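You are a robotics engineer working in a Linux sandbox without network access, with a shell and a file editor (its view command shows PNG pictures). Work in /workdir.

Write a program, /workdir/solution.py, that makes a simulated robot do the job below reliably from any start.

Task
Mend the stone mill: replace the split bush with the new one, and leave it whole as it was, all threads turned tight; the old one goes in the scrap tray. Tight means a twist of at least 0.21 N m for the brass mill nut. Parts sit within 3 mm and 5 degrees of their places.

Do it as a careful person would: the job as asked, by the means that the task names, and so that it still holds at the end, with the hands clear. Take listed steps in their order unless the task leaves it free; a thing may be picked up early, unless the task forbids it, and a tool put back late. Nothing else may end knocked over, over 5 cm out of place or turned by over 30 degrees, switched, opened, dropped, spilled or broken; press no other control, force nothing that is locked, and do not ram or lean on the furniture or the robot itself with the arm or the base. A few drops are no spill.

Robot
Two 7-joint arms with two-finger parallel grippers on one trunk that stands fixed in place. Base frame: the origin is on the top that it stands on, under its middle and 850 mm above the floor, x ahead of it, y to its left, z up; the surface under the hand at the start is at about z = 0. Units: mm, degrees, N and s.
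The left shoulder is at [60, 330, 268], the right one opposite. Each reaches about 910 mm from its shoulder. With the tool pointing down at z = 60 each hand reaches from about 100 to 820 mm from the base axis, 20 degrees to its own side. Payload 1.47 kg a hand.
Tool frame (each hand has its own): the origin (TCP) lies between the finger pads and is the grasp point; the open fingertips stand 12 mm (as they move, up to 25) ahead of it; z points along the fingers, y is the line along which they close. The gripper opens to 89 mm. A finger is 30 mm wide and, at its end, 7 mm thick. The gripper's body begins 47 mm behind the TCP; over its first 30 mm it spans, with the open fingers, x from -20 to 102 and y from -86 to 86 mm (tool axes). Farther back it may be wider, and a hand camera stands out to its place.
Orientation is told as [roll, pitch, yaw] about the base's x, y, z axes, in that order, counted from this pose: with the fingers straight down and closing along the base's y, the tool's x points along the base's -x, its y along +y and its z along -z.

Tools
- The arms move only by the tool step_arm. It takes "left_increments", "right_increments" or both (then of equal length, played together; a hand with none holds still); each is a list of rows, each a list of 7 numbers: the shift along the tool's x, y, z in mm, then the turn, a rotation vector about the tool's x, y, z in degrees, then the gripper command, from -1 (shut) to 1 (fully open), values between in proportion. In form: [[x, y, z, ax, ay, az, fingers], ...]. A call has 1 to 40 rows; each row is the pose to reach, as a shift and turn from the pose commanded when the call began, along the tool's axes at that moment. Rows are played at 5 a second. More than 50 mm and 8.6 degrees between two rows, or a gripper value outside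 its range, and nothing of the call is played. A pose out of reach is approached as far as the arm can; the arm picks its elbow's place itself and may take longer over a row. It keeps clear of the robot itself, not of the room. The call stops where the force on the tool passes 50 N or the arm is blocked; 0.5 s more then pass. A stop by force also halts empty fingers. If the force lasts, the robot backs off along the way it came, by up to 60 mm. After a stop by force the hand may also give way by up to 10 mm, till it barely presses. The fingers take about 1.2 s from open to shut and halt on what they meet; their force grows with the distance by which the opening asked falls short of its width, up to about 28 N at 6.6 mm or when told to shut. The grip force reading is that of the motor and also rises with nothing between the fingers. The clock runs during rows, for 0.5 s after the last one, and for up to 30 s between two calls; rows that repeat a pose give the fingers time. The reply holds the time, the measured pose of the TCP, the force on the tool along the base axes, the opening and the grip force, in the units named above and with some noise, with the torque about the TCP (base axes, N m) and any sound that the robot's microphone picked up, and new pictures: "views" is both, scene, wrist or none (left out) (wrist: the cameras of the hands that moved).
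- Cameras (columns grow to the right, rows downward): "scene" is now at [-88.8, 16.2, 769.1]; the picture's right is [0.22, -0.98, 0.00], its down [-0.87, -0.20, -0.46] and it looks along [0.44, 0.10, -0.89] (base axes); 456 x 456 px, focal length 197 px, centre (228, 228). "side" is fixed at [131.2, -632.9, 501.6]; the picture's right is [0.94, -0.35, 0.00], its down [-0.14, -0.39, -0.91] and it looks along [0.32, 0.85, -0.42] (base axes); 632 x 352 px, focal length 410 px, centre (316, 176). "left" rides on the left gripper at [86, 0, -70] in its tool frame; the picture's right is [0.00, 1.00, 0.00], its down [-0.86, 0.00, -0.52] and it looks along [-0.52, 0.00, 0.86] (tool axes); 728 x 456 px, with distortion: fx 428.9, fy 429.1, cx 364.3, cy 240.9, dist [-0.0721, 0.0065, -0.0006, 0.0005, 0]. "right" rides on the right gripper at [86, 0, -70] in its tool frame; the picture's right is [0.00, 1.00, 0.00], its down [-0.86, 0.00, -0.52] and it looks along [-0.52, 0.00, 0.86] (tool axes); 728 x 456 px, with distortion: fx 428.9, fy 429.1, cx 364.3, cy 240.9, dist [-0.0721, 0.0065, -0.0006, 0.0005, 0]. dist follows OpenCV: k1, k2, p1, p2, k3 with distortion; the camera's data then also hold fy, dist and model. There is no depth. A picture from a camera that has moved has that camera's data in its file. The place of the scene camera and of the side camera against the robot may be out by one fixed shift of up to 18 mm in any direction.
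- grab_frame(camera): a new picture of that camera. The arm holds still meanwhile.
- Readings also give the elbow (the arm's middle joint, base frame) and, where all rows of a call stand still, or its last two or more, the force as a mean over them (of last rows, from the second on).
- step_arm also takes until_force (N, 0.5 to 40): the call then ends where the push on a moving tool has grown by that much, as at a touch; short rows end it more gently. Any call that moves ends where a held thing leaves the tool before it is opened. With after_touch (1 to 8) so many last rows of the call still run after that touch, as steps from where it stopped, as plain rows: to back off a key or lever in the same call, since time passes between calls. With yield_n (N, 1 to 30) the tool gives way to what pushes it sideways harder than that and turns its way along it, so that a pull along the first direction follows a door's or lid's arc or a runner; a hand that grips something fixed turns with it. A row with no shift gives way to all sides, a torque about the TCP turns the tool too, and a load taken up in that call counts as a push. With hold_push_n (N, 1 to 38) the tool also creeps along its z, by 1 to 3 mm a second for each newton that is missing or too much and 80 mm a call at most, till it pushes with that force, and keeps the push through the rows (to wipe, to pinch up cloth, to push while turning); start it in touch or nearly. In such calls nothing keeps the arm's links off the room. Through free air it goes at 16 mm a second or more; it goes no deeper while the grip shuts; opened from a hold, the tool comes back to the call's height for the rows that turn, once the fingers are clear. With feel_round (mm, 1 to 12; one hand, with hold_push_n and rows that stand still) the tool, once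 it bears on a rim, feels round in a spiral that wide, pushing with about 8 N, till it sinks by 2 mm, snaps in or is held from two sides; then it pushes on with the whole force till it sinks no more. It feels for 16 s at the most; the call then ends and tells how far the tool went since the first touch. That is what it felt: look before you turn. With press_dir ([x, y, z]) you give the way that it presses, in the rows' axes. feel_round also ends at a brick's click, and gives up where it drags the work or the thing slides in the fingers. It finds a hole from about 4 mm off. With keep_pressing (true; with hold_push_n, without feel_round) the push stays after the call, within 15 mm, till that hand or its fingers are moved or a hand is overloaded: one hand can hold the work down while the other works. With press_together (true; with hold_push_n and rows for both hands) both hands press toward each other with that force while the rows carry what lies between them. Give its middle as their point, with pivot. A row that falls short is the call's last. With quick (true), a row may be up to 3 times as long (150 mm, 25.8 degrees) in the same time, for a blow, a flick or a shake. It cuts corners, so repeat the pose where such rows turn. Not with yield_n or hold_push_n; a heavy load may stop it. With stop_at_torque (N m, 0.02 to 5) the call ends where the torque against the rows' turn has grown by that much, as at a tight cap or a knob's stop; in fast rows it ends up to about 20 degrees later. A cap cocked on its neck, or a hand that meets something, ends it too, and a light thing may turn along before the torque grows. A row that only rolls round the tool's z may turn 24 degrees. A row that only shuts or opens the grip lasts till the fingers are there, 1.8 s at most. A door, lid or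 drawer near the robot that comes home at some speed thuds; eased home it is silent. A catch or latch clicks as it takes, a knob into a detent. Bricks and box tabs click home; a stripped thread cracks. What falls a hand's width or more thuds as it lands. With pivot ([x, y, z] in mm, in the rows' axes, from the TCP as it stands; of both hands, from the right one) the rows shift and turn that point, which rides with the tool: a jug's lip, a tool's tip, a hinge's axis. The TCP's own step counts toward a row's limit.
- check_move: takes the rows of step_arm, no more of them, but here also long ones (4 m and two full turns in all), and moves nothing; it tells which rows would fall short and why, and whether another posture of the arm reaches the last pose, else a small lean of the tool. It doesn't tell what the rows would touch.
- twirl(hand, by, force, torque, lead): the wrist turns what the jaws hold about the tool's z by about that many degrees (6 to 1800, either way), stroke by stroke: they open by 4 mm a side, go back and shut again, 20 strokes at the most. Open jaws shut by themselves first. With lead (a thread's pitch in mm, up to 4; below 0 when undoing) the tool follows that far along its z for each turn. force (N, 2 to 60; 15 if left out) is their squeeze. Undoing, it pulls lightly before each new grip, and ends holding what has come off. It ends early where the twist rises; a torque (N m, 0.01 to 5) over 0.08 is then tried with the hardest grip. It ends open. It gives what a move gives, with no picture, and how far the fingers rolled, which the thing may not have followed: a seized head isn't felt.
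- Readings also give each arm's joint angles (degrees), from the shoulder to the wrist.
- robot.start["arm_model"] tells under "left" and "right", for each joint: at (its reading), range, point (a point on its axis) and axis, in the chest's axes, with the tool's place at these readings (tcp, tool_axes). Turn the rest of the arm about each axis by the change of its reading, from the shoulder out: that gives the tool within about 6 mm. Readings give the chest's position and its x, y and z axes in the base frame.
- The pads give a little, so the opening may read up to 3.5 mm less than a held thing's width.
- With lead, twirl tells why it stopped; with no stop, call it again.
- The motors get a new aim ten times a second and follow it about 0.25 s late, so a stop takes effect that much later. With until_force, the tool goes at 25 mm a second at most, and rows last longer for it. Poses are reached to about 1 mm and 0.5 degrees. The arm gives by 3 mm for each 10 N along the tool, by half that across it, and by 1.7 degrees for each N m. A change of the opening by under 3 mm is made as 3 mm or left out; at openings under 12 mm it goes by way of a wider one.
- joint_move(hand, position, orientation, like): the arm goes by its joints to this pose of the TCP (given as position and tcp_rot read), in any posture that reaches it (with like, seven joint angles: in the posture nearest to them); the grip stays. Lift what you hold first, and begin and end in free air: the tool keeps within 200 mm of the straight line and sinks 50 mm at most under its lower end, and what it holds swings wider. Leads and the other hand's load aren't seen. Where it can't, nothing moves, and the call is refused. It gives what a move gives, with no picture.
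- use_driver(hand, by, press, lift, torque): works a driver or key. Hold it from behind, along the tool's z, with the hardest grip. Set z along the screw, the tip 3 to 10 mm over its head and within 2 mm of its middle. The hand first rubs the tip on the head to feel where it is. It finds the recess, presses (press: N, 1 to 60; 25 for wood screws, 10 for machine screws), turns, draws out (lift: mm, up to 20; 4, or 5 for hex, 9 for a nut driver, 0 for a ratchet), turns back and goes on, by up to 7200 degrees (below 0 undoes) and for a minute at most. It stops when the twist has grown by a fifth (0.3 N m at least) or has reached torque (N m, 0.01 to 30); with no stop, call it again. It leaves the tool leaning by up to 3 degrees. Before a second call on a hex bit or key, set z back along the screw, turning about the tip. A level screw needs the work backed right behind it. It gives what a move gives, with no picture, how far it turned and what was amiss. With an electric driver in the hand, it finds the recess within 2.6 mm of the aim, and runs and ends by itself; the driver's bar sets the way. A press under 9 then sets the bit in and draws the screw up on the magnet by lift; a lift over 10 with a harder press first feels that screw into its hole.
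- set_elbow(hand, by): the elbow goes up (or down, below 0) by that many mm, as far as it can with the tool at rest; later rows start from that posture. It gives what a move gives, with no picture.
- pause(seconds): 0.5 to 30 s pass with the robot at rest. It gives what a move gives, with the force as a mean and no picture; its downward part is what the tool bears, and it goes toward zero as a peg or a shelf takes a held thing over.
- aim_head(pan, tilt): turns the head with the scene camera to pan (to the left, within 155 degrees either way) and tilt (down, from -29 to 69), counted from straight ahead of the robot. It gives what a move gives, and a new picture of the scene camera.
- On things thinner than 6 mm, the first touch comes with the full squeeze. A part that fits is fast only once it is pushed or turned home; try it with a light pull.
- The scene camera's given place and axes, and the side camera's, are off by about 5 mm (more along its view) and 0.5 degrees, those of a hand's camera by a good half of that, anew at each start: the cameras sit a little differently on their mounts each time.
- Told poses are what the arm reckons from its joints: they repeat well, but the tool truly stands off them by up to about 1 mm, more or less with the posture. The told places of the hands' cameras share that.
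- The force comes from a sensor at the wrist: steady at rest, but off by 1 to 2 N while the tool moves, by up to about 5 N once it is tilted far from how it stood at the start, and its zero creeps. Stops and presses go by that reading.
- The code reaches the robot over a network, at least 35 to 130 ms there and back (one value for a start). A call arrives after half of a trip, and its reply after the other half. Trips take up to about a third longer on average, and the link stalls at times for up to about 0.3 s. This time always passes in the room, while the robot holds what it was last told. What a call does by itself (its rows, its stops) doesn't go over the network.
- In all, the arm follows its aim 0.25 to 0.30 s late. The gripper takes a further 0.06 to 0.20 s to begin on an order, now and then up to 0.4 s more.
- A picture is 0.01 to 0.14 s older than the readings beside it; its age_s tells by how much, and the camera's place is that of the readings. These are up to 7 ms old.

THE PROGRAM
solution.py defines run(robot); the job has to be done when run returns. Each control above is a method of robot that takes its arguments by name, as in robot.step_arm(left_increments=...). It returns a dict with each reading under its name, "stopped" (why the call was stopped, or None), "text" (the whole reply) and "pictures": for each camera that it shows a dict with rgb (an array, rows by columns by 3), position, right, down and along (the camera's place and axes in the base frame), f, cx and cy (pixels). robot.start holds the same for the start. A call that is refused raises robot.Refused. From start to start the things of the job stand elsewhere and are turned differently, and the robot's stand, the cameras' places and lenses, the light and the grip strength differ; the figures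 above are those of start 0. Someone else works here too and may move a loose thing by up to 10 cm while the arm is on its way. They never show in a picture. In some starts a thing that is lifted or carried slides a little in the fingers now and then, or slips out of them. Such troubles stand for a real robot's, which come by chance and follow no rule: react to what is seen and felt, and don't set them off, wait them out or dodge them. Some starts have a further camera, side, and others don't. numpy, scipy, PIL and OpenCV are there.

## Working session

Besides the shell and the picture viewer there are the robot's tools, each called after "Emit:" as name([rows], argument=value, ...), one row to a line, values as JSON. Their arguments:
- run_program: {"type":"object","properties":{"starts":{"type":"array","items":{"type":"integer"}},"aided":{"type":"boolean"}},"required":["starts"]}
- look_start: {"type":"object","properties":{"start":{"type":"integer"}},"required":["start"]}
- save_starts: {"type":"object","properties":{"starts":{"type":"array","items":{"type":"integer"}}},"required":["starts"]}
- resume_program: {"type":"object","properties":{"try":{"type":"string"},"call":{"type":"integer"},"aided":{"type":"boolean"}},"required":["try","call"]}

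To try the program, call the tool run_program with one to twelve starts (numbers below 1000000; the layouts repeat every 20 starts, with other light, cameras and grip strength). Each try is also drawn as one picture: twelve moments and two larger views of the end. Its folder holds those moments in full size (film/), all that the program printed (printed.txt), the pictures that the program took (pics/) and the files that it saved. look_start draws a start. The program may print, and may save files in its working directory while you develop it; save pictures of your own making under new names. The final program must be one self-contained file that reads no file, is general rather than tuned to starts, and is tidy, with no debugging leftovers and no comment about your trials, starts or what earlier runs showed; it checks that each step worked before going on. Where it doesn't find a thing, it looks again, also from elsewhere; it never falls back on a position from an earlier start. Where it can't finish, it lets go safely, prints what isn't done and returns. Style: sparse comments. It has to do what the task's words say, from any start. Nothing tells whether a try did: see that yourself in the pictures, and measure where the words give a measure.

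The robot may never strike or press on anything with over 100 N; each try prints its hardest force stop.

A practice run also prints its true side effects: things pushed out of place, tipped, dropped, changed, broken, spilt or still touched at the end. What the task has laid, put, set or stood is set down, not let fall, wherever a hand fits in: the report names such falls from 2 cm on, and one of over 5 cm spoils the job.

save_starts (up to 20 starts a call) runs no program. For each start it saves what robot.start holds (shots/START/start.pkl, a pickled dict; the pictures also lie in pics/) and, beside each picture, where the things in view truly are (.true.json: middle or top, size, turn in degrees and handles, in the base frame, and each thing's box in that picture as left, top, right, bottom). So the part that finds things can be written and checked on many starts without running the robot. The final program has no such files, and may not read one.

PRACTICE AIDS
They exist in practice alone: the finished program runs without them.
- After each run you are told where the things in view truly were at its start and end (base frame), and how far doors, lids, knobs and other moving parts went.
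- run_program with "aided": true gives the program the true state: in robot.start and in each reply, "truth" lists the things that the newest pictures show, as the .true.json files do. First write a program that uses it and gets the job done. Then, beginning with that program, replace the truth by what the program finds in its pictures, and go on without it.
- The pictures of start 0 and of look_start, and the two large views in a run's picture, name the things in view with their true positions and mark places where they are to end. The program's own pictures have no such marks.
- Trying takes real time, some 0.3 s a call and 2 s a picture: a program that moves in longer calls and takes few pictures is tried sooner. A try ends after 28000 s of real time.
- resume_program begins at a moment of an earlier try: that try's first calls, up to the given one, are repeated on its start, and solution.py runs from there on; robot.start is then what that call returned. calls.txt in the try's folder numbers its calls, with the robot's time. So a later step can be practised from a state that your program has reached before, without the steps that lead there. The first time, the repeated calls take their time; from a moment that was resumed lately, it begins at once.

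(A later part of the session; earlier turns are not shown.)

```bash
cd /workdir; wc -l src/*.py; cat src/a_vision.py src/b_find.py
```

```text
  277 src/a_vision.py
  153 src/b_find.py
  129 src/c_arm.py
   93 src/d_bench.py
  293 src/e_hands.py
  303 src/f_job.py
 1248 total
"""Mend the stone mill: take off nut and top stone, swap the bush, put it together again."""
from itertools import combinations, product

import cv2
import numpy as np
from scipy.optimize import least_squares
from scipy.spatial.transform import Rotation

UP = np.array([0.0, 0.0, 1.0])
SHOULDER = {'left': np.array([60.0, 330.0]), 'right': np.array([60.0, -330.0])}

# Heights above the table and sizes of the parts, in mm.
BOARD, TRAY_FLOOR, TRAY_RIM, BED_RIM, BED_TOP = 8.0, 12.0, 33.0, 55.6, 60.0
NUT_SEAT, THREAD_START, SPINDLE_TOP = 116.0, 124.2, 128.0
PITCH, HANDLE, RIM_RADIUS = 1.25, 75.5, 92.7


def unit(v):
    return np.asarray(v, float) / max(np.linalg.norm(v), 1e-9)


def wrap(angle):
    return (angle + 180) % 360 - 180


def turn(axis, degrees):
    return Rotation.from_rotvec(unit(axis) * degrees, degrees=True).as_matrix()


def heading(v):
    return np.degrees(np.arctan2(v[1], v[0]))


def rotvec(R):
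    return Rotation.from_matrix(R).as_rotvec(degrees=True)


def apart(a, b):
    """The level distance between two poses."""
    return np.linalg.norm(a.p[:2] - b.p[:2])


def swing(a, b):
    """The least rotation that takes direction a to direction b."""
    axis = np.cross(a, b)
    angle = np.degrees(np.arctan2(np.linalg.norm(axis), np.dot(a, b)))
    return turn(axis if np.linalg.norm(axis) > 1e-9 else np.cross(a, [0.6, 0.8, 0.1]), angle)


class Pose:
    def __init__(self, p, R=None):
        self.p = np.array(p, float)
        self.R = np.eye(3) if R is None else np.array(R, float)

    def __call__(self, points):
        return np.asarray(points, float) @ self.R.T + self.p

    def __mul__(self, other):
        return Pose(self(other.p), self.R @ other.R)

    def inverse(self):
        return Pose(-self.R.T @ self.p, self.R.T)

    def shifted(self, by):
        return Pose(self.p + by, self.R)

    def at_height(self, z):
        return Pose([*self.p[:2], z], self.R)

    def turned(self, R, about):
        return Pose(about + R @ (self.p - about), R @ self.R)

    @property
    def axis(self):
        return self.R[:, 2]

    @property
    def tilt(self):
        return np.degrees(np.arccos(np.clip(self.R[2, 2], -1, 1)))


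def lathe(profile, x=0.0, n=24):
    a = np.linspace(0, 2 * np.pi, n, endpoint=False)
    return np.vstack([np.c_[x + r * np.cos(a), r * np.sin(a), np.full(n, z)] for r, z in profile])


def box(xs, ys, zs):
    return np.array([[x, y, z] for x in xs for y in ys for z in zs], float)


# Each shape is a list of convex pieces, with its origin in the middle of the part's foot.
BUSH = [lathe([(16.8, 0), (16.8, 2.8)]), lathe([(10.9, 2.8), (10.9, 53.2), (9.2, 56)])]
SHAPE = {
    'nut': [lathe([(15, 4), (15.5, 4.7), (15.5, 15), (12.4, 17.2), (8, 19.3), (2, 20.7)])],
    'new bush': BUSH,
    'old bush': BUSH,
    'crank': [box((50, 86), (-11, 11), (14, 26)), lathe([(8.5, 26), (8.5, 65), (6.5, 67)], HANDLE)],
    'bore': [lathe([(12, 52)], n=36)],
    'stone': [lathe([(50, 0), (50, 34)], n=48), lathe([(24, 34), (24, 52)])],
    'tray': [np.vstack([box((-50, 50), (-52, 52), (25,)), box((-42, 42), (-60, 60), (25,)),
                        box((-47, 47), (-57, 57), (0, 25))])],
}
MIDDLE = {'nut': 10, 'new bush': 28, 'old bush': 28, 'stone': 40, 'tray': 20}


def tip_reach(gap):
    """How far the fingertips stand ahead of the TCP at this opening."""
    return np.sqrt(55 ** 2 - (gap / 2 - 9) ** 2) - 30


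def finger_pieces(gap):
    tip, y = tip_reach(gap), gap / 2
    return [box(xs, (side * y, side * (y + thick)), zs) for side in (-1, 1) for xs, thick, zs in (
        ((-15, 15), 8, (tip, -40)), ((-16, 16), 16, (tip - 18, -40)), ((-18, 20), 40, (tip - 42, -50)))]


def balanced(rgb):
    """The picture with the colour cast of its grey things taken out at each level of brightness."""
    img = cv2.GaussianBlur(rgb.astype(np.float32), (0, 0), 0.8)
    sample = img[::3, ::3].reshape(-1, 3)
    spread = (sample.max(1) - sample.min(1)) / (sample.max(1) + 40)
    bluish = sample[:, 2] > 1.12 * sample[:, 0] + 6
    grey = sample[(spread < 0.36) & ~bluish]
    levels, casts = [0.0], [np.zeros(2)]
    for low, high in ((6, 20), (20, 45), (45, 80), (80, 130), (130, 190), (190, 240)):
        some = grey[(grey[:, 1] >= low) & (grey[:, 1] < high)]
        if len(some) > 150:
            levels.append(np.median(some[:, 1]))
            casts.append(np.median(some[:, [0, 2]] - some[:, [1]], axis=0))
    for channel, cast in zip((0, 2), np.array(casts).T):
        img[..., channel] -= np.interp(img[..., 1], levels, cast)
    return np.clip(img, 0, 255)


class View:
    """A picture with its camera, corrected by fix (shift and turn in the camera's axes)."""

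    def __init__(self, picture, fix=np.zeros(6), tool=None, gap=None):
        self.told = Pose(picture['position'], np.array([picture[k] for k in ('right', 'down', 'along')]).T)
        self.correct(fix)
        self.f = picture['f']
        self.K = np.array([[self.f, 0, picture['cx']], [0, picture.get('fy', self.f), picture['cy']], [0, 0, 1]])
        self.dist = np.array(picture.get('dist', np.zeros(5)), float)
        self.img = balanced(np.asarray(picture['rgb']))
        self.hue = cv2.cvtColor(self.img / 255, cv2.COLOR_RGB2HSV)[..., 0]
        self.value = self.img.max(2)
        self.sat = (self.value - self.img.min(2)) / (self.value + 25)
        self.tool = tool
        self.hidden = np.zeros(self.value.shape, bool)
        if tool is not None:
            self.hide(finger_pieces(gap), tool, 2 if np.any(fix) else 10)

    def correct(self, fix):
        self.camera = self.told * Pose(fix[:3], Rotation.from_rotvec(fix[3:], degrees=True).as_matrix())

    def flat(self, points):
        q = (np.atleast_2d(points) - self.camera.p) @ self.camera.R
        return q[:, :2] / np.maximum(q[:, 2:], 5.0)

    def pixels(self, points):
        q = np.clip(self.flat(points), -1.6, 1.6)
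        return cv2.projectPoints(np.c_[q, np.ones(len(q))], np.zeros(3), np.zeros(3), self.K, self.dist)[0][:, 0]

    def undistort(self, pixels):
        return cv2.undistortPoints(np.array(pixels, float).reshape(-1, 1, 2), self.K, self.dist)[:, 0]

    def rays(self, pixels):
        flat = self.undistort(pixels)
        return np.c_[flat, np.ones(len(flat))] @ self.camera.R.T

    def on_plane(self, pixels, z):
        rays = self.rays(pixels)
        return self.camera.p + rays * (z - self.camera.p[2]) / np.minimum(rays[:, 2:], -0.05)

    def sample(self, image, points):
        """The image's values at these points, 0 beyond its frame."""
        at = self.pixels(points.reshape(-1, 3)).astype(np.float32).reshape(*points.shape[:2], 2)
        return cv2.remap(image.astype(np.float32), at, None, cv2.INTER_LINEAR)

    def draw(self, pieces, pose):
        mask = np.zeros(self.value.shape, np.uint8)
        for piece in pieces:
            hull = cv2.convexHull(np.round(self.pixels(pose(piece)) * 8).astype(np.int32))
            cv2.fillConvexPoly(mask, hull, 1, shift=3)
        return mask > 0

    def hide(self, pieces, pose, margin):
        self.hidden |= grown(self.draw(pieces, pose), margin)

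    def tinted(self, low, high, sat):
        return ((self.hue - low) % 360 <= high - low) & (self.sat > sat)

    @property
    def blue(self):
        return self.tinted(190, 245, 0.13)

    def masks(self, name):
        """Masks in one of which the named thing stands out."""
        if name == 'nut':
            return [self.tinted(28, 85, 0.42), self.tinted(38, 85, 0.35), self.tinted(30, 150, 0.24)]
        if name == 'new bush':
            return [self.tinted(22, 60, sat) for sat in (0.42, 0.28)]
        if name == 'crank':
            return [self.tinted(5, 31, sat) for sat in (0.2, 0.35)]
        if name == 'tray':
            return [self.tinted(-20, 12, 0.25)]
        return [(self.value < level) & ~self.tinted(190, 245, 0.2) for level in (16, 26, 40, 58, 80)]

    def blobs(self, name, least=30):
        for mask in self.masks(name):
            mask = cv2.morphologyEx((mask & ~self.hidden).astype(np.uint8), cv2.MORPH_CLOSE, np.ones((3, 3)))
            if self.tool is not None:
                mask = cv2.morphologyEx(mask, cv2.MORPH_OPEN, np.ones((3, 3)))
            for contour in cv2.findContours(mask, cv2.RETR_EXTERNAL, cv2.CHAIN_APPROX_NONE)[0]:
                if cv2.contourArea(contour) >= least:
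                    yield Blob(self, contour, convex=name in ('nut', 'bore'))

    def distance(self, pieces, pose, edge):
        """Signed distance in pixels of the edge points from the silhouette of the pieces."""
        each = []
        for piece in pieces:
            corners = self.flat(pose(piece))
            hull = corners[cv2.convexHull(corners.astype(np.float32), returnPoints=False)[:, 0]]
            side = np.roll(hull, -1, 0) - hull
            normal = np.c_[side[:, 1], -side[:, 0]] / np.maximum(np.hypot(*side.T), 1e-12)[:, None]
            each.append((edge @ normal.T - (normal * hull).sum(1)).max(1))
        return np.min(each, 0) * self.f + 0.8

    def rim_centre(self, guess, reach):
        """The mill's axis from the inner edge of the bed's rim, dark within and light without; or None."""
        half = int(RIM_RADIUS + reach + 4)
        x, y = np.meshgrid(*[np.arange(-half, half + 1.0)] * 2)
        plane = np.dstack([guess[0] + x, guess[1] + y, np.full(x.shape, BED_RIM)])
        grey = cv2.GaussianBlur(np.log(self.sample(self.img.mean(2), plane) + 10), (0, 0), 0.8)
        seen = ~grown(self.sample(~self.hidden, plane) < 0.99, 3)
        r = np.hypot(x, y) + 1e-9
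        ring = np.exp(-(r - RIM_RADIUS) ** 2 / 0.8)
        core = (slice(reach, -reach),) * 2
        score = sum(cv2.filter2D(np.clip(slope, -0.3, 0.3) * seen, -1, (ring * d / r / ring.sum())[core])
                    for slope, d in zip(np.gradient(grey), (y, x)))
        score = score[half - reach:half + reach + 1, half - reach:half + reach + 1]
        i, j = np.unravel_index(score.argmax(), score.shape)
        if score[i, j] < 0.05 or not (0 < i < 2 * reach and 0 < j < 2 * reach):
            return None
        peak = [(c - a) / (4 * b - 2 * a - 2 * c) for a, b, c in (score[i, j - 1:j + 2], score[i - 1:i + 2, j])]
        return guess[:2] + [j - reach, i - reach] + peak


def grown(mask, by):
    kernel = cv2.getStructuringElement(cv2.MORPH_ELLIPSE, (2 * by + 1, 2 * by + 1))
    return cv2.dilate(mask.astype(np.uint8), kernel) > 0


class Blob:
    def __init__(self, view, contour, convex):
        self.view = view
        self.outline = cv2.convexHull(contour) if convex else contour
        moments = cv2.moments(self.outline)
        self.area = moments['m00']
        self.centre = np.array([moments['m10'], moments['m01']]) / self.area

    @property
    def mask(self):
        return cv2.drawContours(np.zeros(self.view.value.shape, np.uint8), [self.outline], 0, 1, -1)

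    @property
    def edge(self):
        """Points of the outline that border neither on the picture's frame nor on what is hidden."""
        pixels = cv2.findContours(self.mask, cv2.RETR_EXTERNAL, cv2.CHAIN_APPROX_NONE)[0][0][:, 0]
        bad = grown(self.view.hidden, 3)
        bad[:3] = bad[-3:] = bad[:, :3] = bad[:, -3:] = True
        pixels = pixels[~bad[pixels[:, 1], pixels[:, 0]]]
        return self.view.undistort(pixels[::len(pixels) // 150 + 1]) if len(pixels) else np.zeros((0, 2))

    def overlap(self, model):
        own, model = (self.mask > 0) & ~self.view.hidden, model & ~self.view.hidden
        return (own & model).sum() / max((own | model).sum(), 1)


def robust(misses, spread):
    """Least squares that shrugs off stray edge points; spread is how far each unknown may lie from 0."""
    x = np.zeros(len(spread))
    for soft, loss in ((4.0, 'soft_l1'), (1.0, 'cauchy')):
        x = least_squares(lambda x: np.r_[misses(x), np.tile(x / spread, 6)], x, loss=loss, f_scale=soft,
                          x_scale=np.minimum(spread, 5), xtol=1e-3, ftol=1e-3, max_nfev=25).x
    return x, float(np.mean(np.minimum(np.abs(misses(x)), 4)))


def fit(sightings, name, pose, spread, axes=np.eye(3)):
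    """Shift and turn the pose, along and about those axes that have a spread, to match the sighted edges."""
    spread = np.array(spread, float)
    middle = pose([0, 0, MIDDLE[name]])

    def moved(x):
        change = np.zeros(6)
        change[spread > 0] = x[:-1]
        R = Rotation.from_rotvec(axes @ change[3:], degrees=True).as_matrix()
        return pose.turned(R, middle).shifted(axes @ change[:3])

    def misses(x):
        trial = moved(x)
        return np.concatenate([view.distance(SHAPE[key], trial, edge) for view, key, edge in sightings]) - x[-1]

    x, miss = robust(misses, np.r_[spread[spread > 0], 0.4])
    return moved(x), miss


def feature(name):
    return 'crank' if name == 'stone' else name


def silhouette(view, key, pose):
    mask = view.draw(SHAPE[key], pose)
    if key == 'crank':
        mask &= ~view.draw(SHAPE['stone'], pose) | view.draw(SHAPE[key][1:], pose)
    return mask


def sighting(blob, key, pose):
    edge = blob.edge
    if key == 'crank' and len(edge):
        edge = edge[blob.view.distance(SHAPE['stone'], pose, edge) > 6]
    return blob.view, key, edge


def matching(view, key, pose, least):
    """Sightings of the blobs that cover about what the shape would at this pose, the best first."""
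    model = silhouette(view, key, pose)
    size = (model & ~view.hidden).sum()
    rated = [(b.overlap(model), b) for b in view.blobs(key) if least * size < b.area < size / least]
    found = [sighting(b, key, pose) for overlap, b in sorted(rated, key=lambda r: -r[0]) if overlap > least]
    return [s for s in found if len(s[2]) > 15]


def refine(views, name, pose, spread, axes=np.eye(3)):
    """The pose fitted to what the views show near it, and the mean miss in pixels."""
    chosen, result = [], (pose, np.inf)
    for key, view in product(('crank', 'bore') if name == 'stone' else (name,), views):
        options = [(fit(chosen + [s], name, pose, spread, axes), s) for s in matching(view, key, result[0], 0.3)[:3]]
        options = [o for o in options if matching(view, key, o[0][0], 0.6)]
        if options:
            result, best = min(options, key=lambda o: o[0][1])
            chosen.append(best)
    if name == 'stone' and spread[0] and all(key != 'bore' for _, key, _ in chosen):
        return result[0], np.inf
    return result


def spot_in(view, name, pose, reach):
    """The part as it stood at pose, but maybe shifted up to reach and turned about the vertical; or None."""
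    key = feature(name)
    spread = [30, 30, 0, 0, 0, 40 if name in ('stone', 'tray') or pose.tilt > 20 else 0]
    found, miss = refine([view], name, pose, spread)
    if miss < 1.5:
        return found
    inner = np.vstack(SHAPE[key]).mean(0)
    guesses = []
    for blob, angle in product(view.blobs(key), range(0, 360, 30) if spread[5] else [0]):
        guess = pose.turned(turn(UP, angle), pose.p)
        guess = guess.shifted(view.on_plane(blob.centre, guess(inner)[2])[0] - guess(inner))
        if apart(guess, pose) < reach:
            guesses.append((blob.overlap(silhouette(view, key, guess)), guess))
    guesses = [guess for overlap, guess in sorted(guesses, key=lambda g: -g[0])[:4] if overlap > 0.35]
    found, miss = min([(found, miss)] + [refine([view], name, g, spread) for g in guesses], key=lambda r: r[1])
    return found if miss < 1.5 else None


def meeting_point(first, second):
    """Where the rays through two blobs come closest, and how close."""
    a, b = (unit(blob.view.rays(blob.centre)[0]) for blob in (first, second))
    p, q = first.view.camera.p, second.view.camera.p
    s, t = np.linalg.lstsq(np.c_[a, -b], q - p, rcond=None)[0]
    return (p + s * a + q + t * b) / 2, np.linalg.norm(p + s * a - q - t * b)


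def triangulate(views, name, allowed):
    """The part in whatever way it lies, from two views or more; or None."""
    key = feature(name)
    inner = np.vstack(SHAPE[key]).mean(0)
    if name == 'stone':
        attitudes = [turn(UP, a) @ R for a in range(0, 360, 30)
                     for R in (np.eye(3), *(turn([np.cos(b), np.sin(b), 0], 20) for b in np.arange(4) * np.pi / 2))]
    else:
        attitudes = [np.eye(3)] + [turn(UP, a) @ turn([0, 1, 0], b) for a in range(0, 360, 30) for b in (45, 90, 135)]
    points = []
    for first, second in combinations(views, 2):
        for pair in product(first.blobs(key, 150), second.blobs(key, 150)):
            point, gap = meeting_point(*pair)
            sizes = [b.area * (np.linalg.norm(point - b.view.camera.p) / b.view.f) ** 2 for b in pair]
            if gap < 12 and 250 < min(sizes) and max(sizes) < 2500 and allowed(point):
                if all(np.linalg.norm(point - known) > 6 for known, _ in points):
                    points.append((point, pair))
    best = (None, 1.6)
    for point, pair in points:
        guesses = [Pose(point - R @ inner, R) for R in attitudes]
        guesses.sort(key=lambda g: -sum(b.overlap(silhouette(b.view, key, g)) for b in pair))
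        spread = [30, 30, 30, 60, 60, 60]
        for guess in guesses[:4]:
            guess = fit([sighting(b, key, guess) for b in pair], name, guess, spread)[0]
            if sum(bool(matching(view, key, guess, 0.6)) for view in views) >= 2:
                best = min(best, refine(views, name, guess, spread), key=lambda r: r[1])
    return best[0]


def calibrate(sightings, nut):
    """A hand camera's fix and the nut's pose from sightings of the seated nut, and the mean miss."""
    def misses(x):
        for view, _, _ in sightings:
            view.correct(x[:6])
        pose = nut.shifted([x[6], x[7], 0])
        return np.concatenate([view.distance(SHAPE['nut'], pose, edge) for view, _, edge in sightings]) - x[8]

    x, miss = robust(misses, np.array([2, 2, 3.3, 0.3, 0.3, 0.3, 30, 30, 0.5]))
    return x[:6], nut.shifted([x[6], x[7], 0]), miss


def find_mill(view):
    """The mill's pose in a wide view (a brass speck amid grey on blue), x along the board to the left; or None."""
    def blueness(points):
        return view.sample(view.blue, points[None]).mean()

    best = (0.25, None)
    for blob in view.blobs('nut', 6):
        mill = Pose(view.on_plane(blob.centre, NUT_SEAT + 12)[0]).at_height(BOARD)
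        around, within = (blueness(mill(lathe([(r, 0) for r in radii]))) for radii in ((140, 160, 180), (30, 60)))
        best = max(best, (around - 2 * within, mill), key=lambda b: b[0])
    if best[1] is None:
        return None
    board = box(np.arange(-305, 306, 10), np.arange(-115, 116, 5), (0,))
    return max((Pose(best[1].p, turn(UP, a)) for a in range(180)), key=lambda pose: blueness(pose(board)))
```

```bash
cd /workdir; cat src/c_arm.py src/d_bench.py
```

```text
class Mishap(Exception):
    """A step went wrong in a way that another attempt may mend."""


def hand_axes(camera_heading, lean=0.0):
    """Fingers down, the camera on the side of that heading, the hand's back leaning toward the camera."""
    return turn(UP, camera_heading) @ turn([0, 1, 0], lean) @ np.diag([1.0, -1.0, -1.0])


def between(start, goal, step, twist=None):
    """Poses on the straight way to the goal; twist is the roll about the tool's z if not the shortest."""
    lean = rotvec(swing(start.axis, goal.axis))
    if twist is None:
        twist = roll_between(start, goal)
    n = int(max(np.linalg.norm(goal.p - start.p) / step, np.hypot(np.linalg.norm(lean), twist) / 7.5)) + 1
    return [Pose(start.p + k * (goal.p - start.p), turn(lean, k * np.linalg.norm(lean)) @ start.R @ turn(UP, k * twist))
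            for k in np.arange(1, n + 1) / n]


def roll_between(start, goal):
    return heading((start.R.T @ swing(goal.axis, start.axis) @ goal.R)[:, 0])


class Arm:
    def __init__(self, robot, hand):
        self.robot, self.hand = robot, hand
        self.fix = np.zeros(6)
        self.fingers = 1.0
        self.held = self.hold = None
        self.read(robot.start)

    def read(self, reply):
        def reading(key):
            return np.array(reply[f'{self.hand}_{key}'], float)

        R = Rotation.from_euler('xyz', reading('tcp_rot'), degrees=True).as_matrix() @ np.diag([-1, 1, -1])
        self.tool = Pose(reading('position'), R)
        self.force, self.gap = reading('contact_force'), float(reading('finger_gap'))
        self.twist = -reading('torque') @ self.tool.axis
        self.wrist = reading('joint angles')[6] * (1 if self.hand == 'right' else -1)
        self.stopped = reply.get('stopped')

    @property
    def load(self):
        """The pose of the held part."""
        return self.tool * self.hold

    def facing(self, pose):
        """The heading from the shoulder to the wrist."""
        return heading(pose([0, 0, -270])[:2] - SHOULDER[self.hand])

    def wrist_at(self, pose):
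        """About what the wrist's roll would be at this pose, 0 in the middle of its range."""
        return roll_between(Pose(pose.p, hand_axes(self.facing(pose))), pose)

    def way(self, goal, step):
        """The straight way to the goal that keeps the wrist within its range."""
        twist = roll_between(self.tool, goal)
        wanted = self.wrist_at(goal) - self.wrist - wrap(self.facing(goal) - self.facing(self.tool))
        return between(self.tool, goal, step, twist + 360 * round((wanted - twist) / 360))

    def rows(self, poses):
        steps = [self.tool.inverse() * pose for pose in poses]
        return [[*step.p, *rotvec(step.R), self.fingers] for step in steps]

    def step(self, rows, **options):
        """Play the rows; True if they ran to their end."""
        rows = [[float(x) for x in row] for row in rows]
        self.read(self.robot.step_arm(**{f'{self.hand}_increments': rows}, **options))
        if self.held and (self.gap < 12 or 'left the tool' in str(self.stopped)):
            raise Mishap(f'the {self.held} slipped out of the fingers')
        return not self.stopped

    def follow(self, poses, step=40, **options):
        path = [p for a, b in zip([self.tool] + poses, poses) for p in between(a, b, step)]
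        path.append(path[-1])
        while path:
            turns = np.cumsum([np.linalg.norm(rotvec(a.R.T @ b.R)) for a, b in zip([self.tool] + path, path)])
            count = min(40, int((turns < 170).sum()))
            if not self.step(self.rows(path[:count]), **options):
                return False
            path = path[count:]
        return True

    def reaches(self, poses):
        path = self.way(poses[0], 150)[::-6][::-1] + poses[1:]
        rows = [[float(x) for x in row] for row in self.rows(path)]
        try:
            return 'every row is in reach' in self.robot.check_move(**{f'{self.hand}_increments': rows})['text']
        except self.robot.Refused:
            return False

    def settle(self, goal):
        """Close in on the goal; of a small error half is the arm's scatter, so only half is made up."""
        for _ in range(3):
            error = self.tool.inverse() * goal
            shift, angle = error.p, rotvec(error.R)
            if np.linalg.norm(shift * [1, 1, 0.5]) < 0.55 and np.linalg.norm(angle) < 0.7:
                return
            shift, angle = shift - np.clip(shift, -1, 1) / 2, angle - np.clip(angle, -0.6, 0.6) / 2
            self.follow([self.tool * Pose(shift, turn(angle, np.linalg.norm(angle)))], 10)
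        if np.linalg.norm(goal.p - self.tool.p) > 3:
            raise Mishap(f'the {self.hand} hand did not get to its place')

    def open(self, gap):
        self.held = None
        self.fingers = min(gap / 44.4 - 1, 1.0)
        if abs(self.gap - gap) > 2:
            self.step([[0] * 6 + [self.fingers]])

    def shut(self):
        self.fingers = -1.0
        self.step([[0] * 6 + [-1]])

    def roll(self, by, lead=0.0, rate=22.0, **options):
        """Roll about the tool's z (above 0 does up), following a thread of that lead; gives how far it got."""
        before, n = self.tool, int(np.ceil(abs(by) / rate))
        self.step([[0, 0, a * lead / 360, 0, 0, a, self.fingers] for a in np.linspace(0, by, n + 1)[1:]], **options)
        return by + wrap(roll_between(before, self.tool) - by + np.sign(by) * 150) - np.sign(by) * 150

    def feel_for_hole(self, force):
        self.step([[0] * 6 + [self.fingers]] * 5, hold_push_n=force, feel_round=4,
                  press_dir=[float(x) for x in self.tool.R.T @ -UP])

    def look(self):
        picture = self.robot.grab_frame(camera=self.hand)['pictures'][self.hand]
        return View(picture, self.fix, self.tool, self.gap)


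# What stands in the way, as upright tubes: place along the part's x, inner and outer radius, top.
BUSH_TUBES = [(0, 0, 17, 3), (0, 0, 11, 20), (0, 0, 11, 38), (0, 0, 11, 56)]
TUBES = {
    'bed': [(0, 0, 104, 30), (0, 89, 104, 48), (0, 0, 51, 52), (0, 0, 4, 120), (-118, 0, 24, 48)],
    'stone': [(0, 0, 50, 34), (0, 0, 24, 52), (58, 0, 13, 26), (HANDLE, 0, 14, 26), (HANDLE, 0, 9, 67)],
    'nut': [(0, 0, 15.5, 2), (0, 0, 15.5, 19)],
    'new bush': BUSH_TUBES,
    'old bush': BUSH_TUBES,
}


def hand_points(gap):
    """Points on the underside of the hand, in the tool frame."""
    tip, across = tip_reach(gap), np.linspace(-15, 15, 5)
    fingers = [box(across, (-gap / 2 - y, gap / 2 + y), (tip - z,))
               for y, z in ((0, 0), (4, 0), (8, 0), (8, 6), (15, 11), (15, 25), (28, 40))]
    body = box(np.linspace(-20, 102, 12), np.linspace(-86, 86, 16), (-47,))
    body = body[(body[:, 0] < 40) | (np.abs(body[:, 1]) < 55)]
    back = box((-45, 0, 45, 110), (-70, -35, 0, 35, 70), (-85, -130, -200))
    return np.vstack([*fingers, body, back])


def part_points(name):
    if name != 'stone':
        return np.vstack(SHAPE[name])
    return np.vstack([*SHAPE['stone'], *SHAPE['crank'], lathe([(r, 0) for r in (4, 16, 28, 40)])])


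class Bench:
    """Where the things on the table are believed to be."""

    def __init__(self, mill):
        self.board = mill
        self.at = {'bed': mill, 'stone': mill.at_height(BED_TOP), 'nut': mill.at_height(NUT_SEAT),
                   'old bush': mill.at_height(BED_TOP)}

    def height(self, points, margin=0.0, without=()):
        """The top of whatever lies within the margin of each point, seen from above."""
        along, across, _ = self.board.inverse()(points).T
        top = np.where((np.abs(along) < 310 + margin) & (np.abs(across) < 115 + margin), BOARD, 0.0)
        top = np.maximum(top, np.clip(1.4 * (margin - across - 126), 0, 270))   # the leaflet on its stand
        top = np.maximum(top, 110.0 * (np.abs(along) > 420 - margin))           # other people's things
        for name, pose in self.at.items():
            if name in without:
                continue
            if name == 'tray':
                x, y, _ = np.abs(pose.inverse()(points)).T
                out = np.maximum(x - 50, y - 60)
                top = np.maximum(top, np.where(out < -6 - margin, TRAY_FLOOR, TRAY_RIM) * (out < margin))
                continue
            for x, inner, outer, z in TUBES[name]:
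                centre = pose([x, 0, z])
                r = np.hypot(*(points[:, :2] - centre[:2]).T)
                level = centre[2] + outer * np.sin(np.radians(pose.tilt))
                top = np.maximum(top, level * ((r >= inner - margin) & (r <= outer + margin)))
        return top

    def clearance(self, points, margin, without=()):
        return float(np.min(points[:, 2] - self.height(points, margin, without)))

    def support(self, name, pose):
        """The height of what the part would stand on there."""
        return float(self.height(pose(lathe([(0, 0), (8, 0)])), 0, (name,)).max())

    def on_spindle(self, pose):
        return apart(pose, self.at['bed']) < 6 and pose.tilt < 15 and pose.p[2] < SPINDLE_TOP + 3

    def on_board(self, name):
        return self.at[name].tilt < 5 and abs(self.at[name].p[2] - BOARD) < 3

    def in_tray(self, pose):
        x, y, z = np.abs(self.at['tray'].inverse()(pose([0, 0, 28])))
        return x < 45 and y < 55 and z < 38

    def free_places(self, name, pose, shunned):
        """Places on the board for the part as it is turned now, roomy and near ones first."""
        points = part_points(name)[::2] @ pose.R.T
        radius = TUBES[name][0][2]
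        rated = []
        for p in self.board(box(np.arange(-290, 291, 10), np.arange(-100, 101, 10), (0,))):
            along, across, _ = self.board.inverse()(p)
            if abs(along) > 300 - radius or not radius - 108 < across < 108 - radius:
                continue
            if any(np.linalg.norm(p - other.p) < 60 for other in shunned):
                continue
            room = next((m for m in (26, 18, 10) if self.height(points + p, m, (name,)).max() <= BOARD), 0)
            if room:
                crowding = sum(max(0, 110 - np.linalg.norm((points + p - other.p)[:, :2], axis=1).min())
                               for key, other in self.at.items() if key not in (name, 'bed', 'tray') and other.p[2] < 30)
                rated.append((np.linalg.norm(p[:2] - pose.p[:2]) - 4 * room + crowding, p))
        return [Pose(p, pose.R) for _, p in sorted(rated, key=lambda r: r[0])]
```

```bash
cd /workdir; cat src/e_hands.py
```

```text
# Width, opening to ask for, height of the grip on the part, and how far ahead of the TCP that point lies.
GRIP = {'nut': (30, 44, 9.5, 18.5), 'stone': (48, 70, 44, 16), 'new bush': (22, 42, 38, 10), 'old bush': (22, 42, 38, 10)}
STANDOFF = 55.0


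class Handling:
    """Finding, taking, carrying and setting down the parts."""

    def __init__(self, robot):
        self.robot = robot
        self.left, self.right = Arm(robot, 'left'), Arm(robot, 'right')
        self.bench = None
        self.mislaid = set()

    def travel(self, arm, goal):
        """Go over whatever is in the way, and with a part in hand no higher than need be."""
        points = hand_points(arm.gap)
        step, margin = (15, 12) if arm.held else (35, 22)
        if arm.held:
            points = np.vstack([points, arm.hold(part_points(arm.held))])
        way = [arm.tool] + arm.way(goal, step)
        need = np.array([p.p[2] + margin - self.bench.clearance(p(points), margin, (arm.held,)) for p in way])
        need[0], need[-1] = (min(need[k], way[k].p[2]) for k in (0, -1))
        need = np.max([need, np.r_[need[1:], 0], np.r_[0, need[:-1]]], axis=0)
        if not arm.held:
            need = np.maximum(need, [p.p[2] for p in way])
        level = np.minimum(np.maximum.accumulate(need), np.maximum.accumulate(need[::-1])[::-1])
        if not arm.follow([p.at_height(z) for p, z in zip(way, level)] + [goal], 1.3 * step):
            raise Mishap(f'the {arm.hand} hand was stopped on its way')
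        if np.linalg.norm(arm.tool.p - goal.p) > 8:
            raise Mishap(f'the {arm.hand} hand fell short')

    def rest(self, arm):
        """Take the hand out of the way, high up at its own side."""
        side = 1 if arm is self.left else -1
        if np.linalg.norm(arm.tool.p - [330, 600 * side, 430]) > 20:
            arm.follow([arm.tool.at_height(max(arm.tool.p[2], 430))])
            goal = Pose([330, 600 * side, 430], hand_axes(-30 * side))
            if self.bench:
                arm.follow(arm.way(goal, 45), 48)
            else:
                arm.read(self.robot.joint_move(hand=arm.hand, position=[330, 600 * side, 430],
                                               orientation=[0, 0, 150 * side], like=[-45, -13, 0, 97, 0, 96, -70]))

    def take_over(self, arm):
        self.rest(self.left if arm is self.right else self.right)
        if apart(arm.tool, self.bench.board) > 450:
            above = self.bench.board(UP * 420 + [150 if arm is self.left else -150, 0, 0])
            arm.follow(arm.way(Pose(above, hand_axes(arm.facing(Pose(above)))), 45), 48)

    def viewpoints(self, arm, point, height, wrists):
        """Reachable poses from which the hand's camera sees the point in the middle of its picture."""
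        for wrist in wrists:
            R = hand_axes(arm.facing(Pose(point + 500 * UP)) - wrist)
            pose = Pose(point + height * UP + R[:, 0] * (0.45 * (height + 70) - 86), R)
            pose = pose.shifted(UP * max(0, 30 - self.bench.clearance(pose(hand_points(89)), 25)))
            if arm.reaches([pose]):
                yield pose

    def make_out(self, views, name):
        """Note the part's pose if the views show it anywhere on or about the board."""
        bench = self.bench
        rival = bench.at.get({'nut': 'new bush', 'new bush': 'nut'}.get(name))

        def allowed(point):
            along, across, _ = bench.board.inverse()(point)
            return (-10 < point[2] < 160 and across > -150 and abs(along) < 480
                    and (rival is None or np.linalg.norm(point - rival([0, 0, 18])) > 20))

        if name == 'tray':
            found = next(filter(None, (spot_in(view, name, bench.board, 480) for view in views)), None)
        else:
            found = triangulate(views, name, allowed)
        if found:
            bench.at[name] = self.levelled(views, name, found)
            self.mislaid.discard(name)
        return bool(found)

    def search(self, arm, name):
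        """Look for the part where it was last, then all over the board and before it."""
        bench = self.bench
        arm.open(85)
        side = 220 if arm is self.left else -220
        places = [bench.board([along, across, 0]) for across in (0, 170) for along in (side, 0, -side)]
        if name in bench.at:
            last = bench.at[name].at_height(30).p
            places = [last] + sorted(places, key=lambda p: np.linalg.norm(p - last))
        for place in places:
            views = []
            for pose in self.viewpoints(arm, place, 210, (0, 100, -100)):
                self.travel(arm, pose)
                views.append(arm.look())
                if self.make_out(views, name):
                    return
        raise Mishap(f'the {name} is nowhere to be seen')

    def levelled(self, views, name, pose):
        """The pose made upright, and put on what is under it, if that fits the views as well."""
        if pose.tilt > 20 or name == 'tray':
            return pose
        level = pose.turned(swing(pose.axis, UP), pose([0, 0, MIDDLE[name]]))
        floor = BED_TOP if self.bench.on_spindle(level) else self.bench.support(name, level)
        grounded = abs(level.p[2] - floor) < 4
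        found, miss = refine(views, name, level.at_height(floor) if grounded else level,
                             [10, 10, 0 if grounded else 5, 0, 0, 10 * (name == 'stone')])
        return found if miss < refine(views, name, pose, [10, 10, 5, 10, 10, 10])[1] + 0.25 else pose

    def grasps(self, arm, name, pose):
        """Tool poses that would grip the part at this pose and touch nothing else, the handiest first."""
        width, opening, height, depth = GRIP[name]
        hands = np.vstack([hand_points(opening), hand_points(width)[:70]])
        others = [name] + [key for key, other in self.bench.at.items() if key != 'bed' and apart(other, pose) < 6]
        spins = (0, 15, -15, 30, -30, 60, -60) if name == 'stone' else range(0, 360, 15)
        rated = []
        for spin, lean, aside in product(spins, (0, 10, 20, -15, -30), (0, 7, -7)):
            R = hand_axes(spin, lean)
            tool = pose * Pose(UP * height - R @ [aside, 0, depth], R)
            wrist = abs(arm.wrist_at(tool))
            if wrist < 150 and tool.axis[2] < -0.45:
                cost = abs(lean) + 4 * abs(aside) + wrist / 20 + abs(spin) * (name == 'stone') / 3
                rated.append((cost, tool))
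        for _, tool in sorted(rated, key=lambda r: r[0]):
            points = np.vstack([(tool * Pose(-UP * back))(hands) for back in (0, 25, STANDOFF)])
            if self.bench.clearance(points, 2.5, others) > 1:
                yield tool

    def first_in_reach(self, arm, tools):
        tried = []
        for tool in tools:
            if all(np.linalg.norm(rotvec(tool.R.T @ other.R)) > 35 or tool.axis @ other.axis < 0.99 for other in tried):
                if arm.reaches([(tool * Pose(-UP * STANDOFF)).shifted(60 * UP), tool * Pose(-UP * STANDOFF), tool]):
                    return tool
                tried.append(tool)
            if len(tried) > 14:
                break
        return None

    def approach(self, arm, name):
        """Bring the open hand to just before the part, and give the pose that grips it."""
        for _ in range(4):
            if name in self.mislaid or name not in self.bench.at:
                self.search(arm, name)
            believed = self.bench.at[name]
            tool = self.first_in_reach(arm, self.grasps(arm, name, believed))
            if tool is None:
                raise Mishap(f'the {arm.hand} hand cannot get at the {name}')
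            arm.open(GRIP[name][1])
            self.travel(arm, tool * Pose(-UP * STANDOFF))
            found = self.see(arm.look(), name)
            if found is None:
                self.mislaid.add(name)
                continue
            self.bench.at[name] = found
            if apart(found, believed) < 6 and np.linalg.norm(rotvec(found.R.T @ believed.R)) < 10:
                return found * believed.inverse() * tool
        raise Mishap(f'the {name} does not stay in sight')

    def see(self, view, name):
        believed = self.bench.at[name]
        if not self.bench.on_spindle(believed):
            return spot_in(view, name, believed, 150)
        self.follow_mill(view)
        believed = self.bench.at[name]
        found, miss = refine([view], name, believed, [0, 0, 0, 0, 0, 20] if name == 'stone' else [3, 3, 0, 0, 0, 0])
        return found if miss < 2.5 else None

    def follow_mill(self, view):
        """Update the mill's axis, and with it all that is on the spindle."""
        bed = self.bench.at['bed']
        centre = view.rim_centre(bed.p, 12)
        if centre is None:
            centre = view.rim_centre(bed.p, 120)
        if centre is None:
            raise Mishap('the bed of the mill is not in sight')
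        for name in [key for key, pose in self.bench.at.items() if self.bench.on_spindle(pose)]:
            self.bench.at[name] = Pose([*centre, self.bench.at[name].p[2]], self.bench.at[name].R)

    def grip(self, arm, name, tool):
        arm.settle(tool * Pose(-UP * STANDOFF))
        if not arm.follow([tool], 5, until_force=5) and np.linalg.norm(arm.tool.p - tool.p) > 3:
            self.mislaid.add(name)
            raise Mishap(f'the fingers met something on their way to the {name}')
        arm.settle(tool)
        arm.shut()
        if not -5 < arm.gap - GRIP[name][0] < 3:
            self.mislaid.add(name)
            raise Mishap(f'the fingers missed the {name}')

    def note_hold(self, arm, name):
        """Take the gripped part as held: the fingers have centred it and squared it up."""
        hold = arm.tool.inverse() * self.bench.at[name]
        grip = hold([0, 0, GRIP[name][2]])
        hold = hold.turned(swing(hold.axis, hold.axis * [1, 0, 1]), grip).shifted([0, -grip[1], 0])
        arm.held, arm.hold = name, hold
        arm.bias = None
        seen = self.seen_hold(arm, arm.look())
        arm.bias = None if seen is None else seen.inverse() * hold

    def seen_hold(self, arm, view):
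        spread = [4, 0, 6, 0, 0 if arm.held == 'nut' else 6, 0]
        found, miss = refine([view], arm.held, arm.load, spread, arm.tool.R)
        return arm.tool.inverse() * found if miss < 2.5 else None

    def check_hold(self, arm, view):
        """Follow a slide of the part in the fingers; gives how far its foot has moved."""
        seen = self.seen_hold(arm, view)
        if seen is None or arm.bias is None:
            return 0.0
        slide = np.linalg.norm((seen * arm.bias).p - arm.hold.p)
        if slide > 1e9:
            arm.hold = seen * arm.bias
        return slide

    def pick(self, arm, name):
        if arm.held == name:
            return
        self.grip(arm, name, self.approach(arm, name))
        self.note_hold(arm, name)
        self.lift(arm)

    def lift(self, arm):
        """Raise the held part off its support, or off the spindle."""
        rise = SPINDLE_TOP + 12 - arm.load.p[2] if self.bench.on_spindle(arm.load) else 14
        start = arm.tool
        arm.follow([start.shifted(3 * UP)], 2)
        if not arm.follow([start.shifted(max(rise, 6) * UP)], 5, until_force=12):
            raise Mishap(f'the {arm.held} is caught')

    def placings(self, arm, pose, keep_heading):
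        """Tool poses that would put the held part at this pose, turned about the vertical if that is free."""
        hands = np.vstack([hand_points(GRIP[arm.held][1]), hand_points(arm.gap)[:70]])
        others = [arm.held] + [key for key, other in self.bench.at.items() if key != 'bed' and apart(other, pose) < 6]
        middle = pose([0, 0, MIDDLE[arm.held]])
        tools = [pose.turned(turn(UP, a), middle) * arm.hold.inverse() for a in range(0, 360, 360 if keep_heading else 15)]
        tools.sort(key=lambda tool: abs(arm.wrist_at(tool) - arm.wrist) + abs(arm.wrist_at(tool)) / 2)
        for tool in tools:
            if abs(arm.wrist_at(tool)) < 155 and self.bench.clearance(tool(hands), 4, others) > -1:
                yield tool

    def upright(self, pose):
        return Pose(pose.p, swing(pose.axis, UP) @ pose.R)

    def set_down(self, arm, tool):
        """Lower the held part until it bears, and let go; False if it bore on something higher up."""
        name = arm.held
        self.travel(arm, tool.shifted(14 * UP))
        part = tool * arm.hold
        self.check_hold(arm, arm.look())
        tool = part * arm.hold.inverse()
        arm.follow([tool.shifted(8 * UP)], 5, until_force=4)
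        if arm.follow([tool.shifted(-12 * UP)], 2, until_force=6 if name == 'stone' else 2.5):
            raise Mishap(f'the {name} did not touch down')
        if arm.tool.p[2] > tool.p[2] + 9:
            return False
        self.release(arm, arm.load.at_height(part.p[2]))
        return True

    def release(self, arm, pose):
        name = arm.held
        self.bench.at[name] = pose
        arm.open(GRIP[name][1])
        arm.follow([arm.tool * Pose(-UP * STANDOFF)], 15)
        found = self.see(arm.look(), name)
        if found is None:
            self.mislaid.add(name)
        else:
            self.bench.at[name] = found

    def put_aside(self, arm):
        """Stand the held part on a free place of the board."""
        name, shunned = arm.held, []
        places = self.bench.free_places
        for _ in range(6):
            for place in places(name, self.upright(arm.load), shunned)[:1]:
                shunned.append(place)
                tool = self.first_in_reach(arm, self.placings(arm, place, name == 'stone'))
                if tool and self.set_down(arm, tool):
                    return
        raise Mishap(f'there is no place for the {name}')

    def recover(self, arm):
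        """After a mishap: note what was dropped, and back off."""
        if arm.held and (arm.gap < 12 or 'left the tool' in str(arm.stopped)):
            self.bench.at[arm.held] = arm.load
            self.mislaid.add(arm.held)
            arm.held = None
            arm.follow([arm.tool.shifted(60 * UP)], 15)
        if not arm.held:
            if arm.fingers < 0:
                arm.open(arm.gap + 16)
            arm.follow([arm.tool * Pose(-UP * 60)], 15)
```

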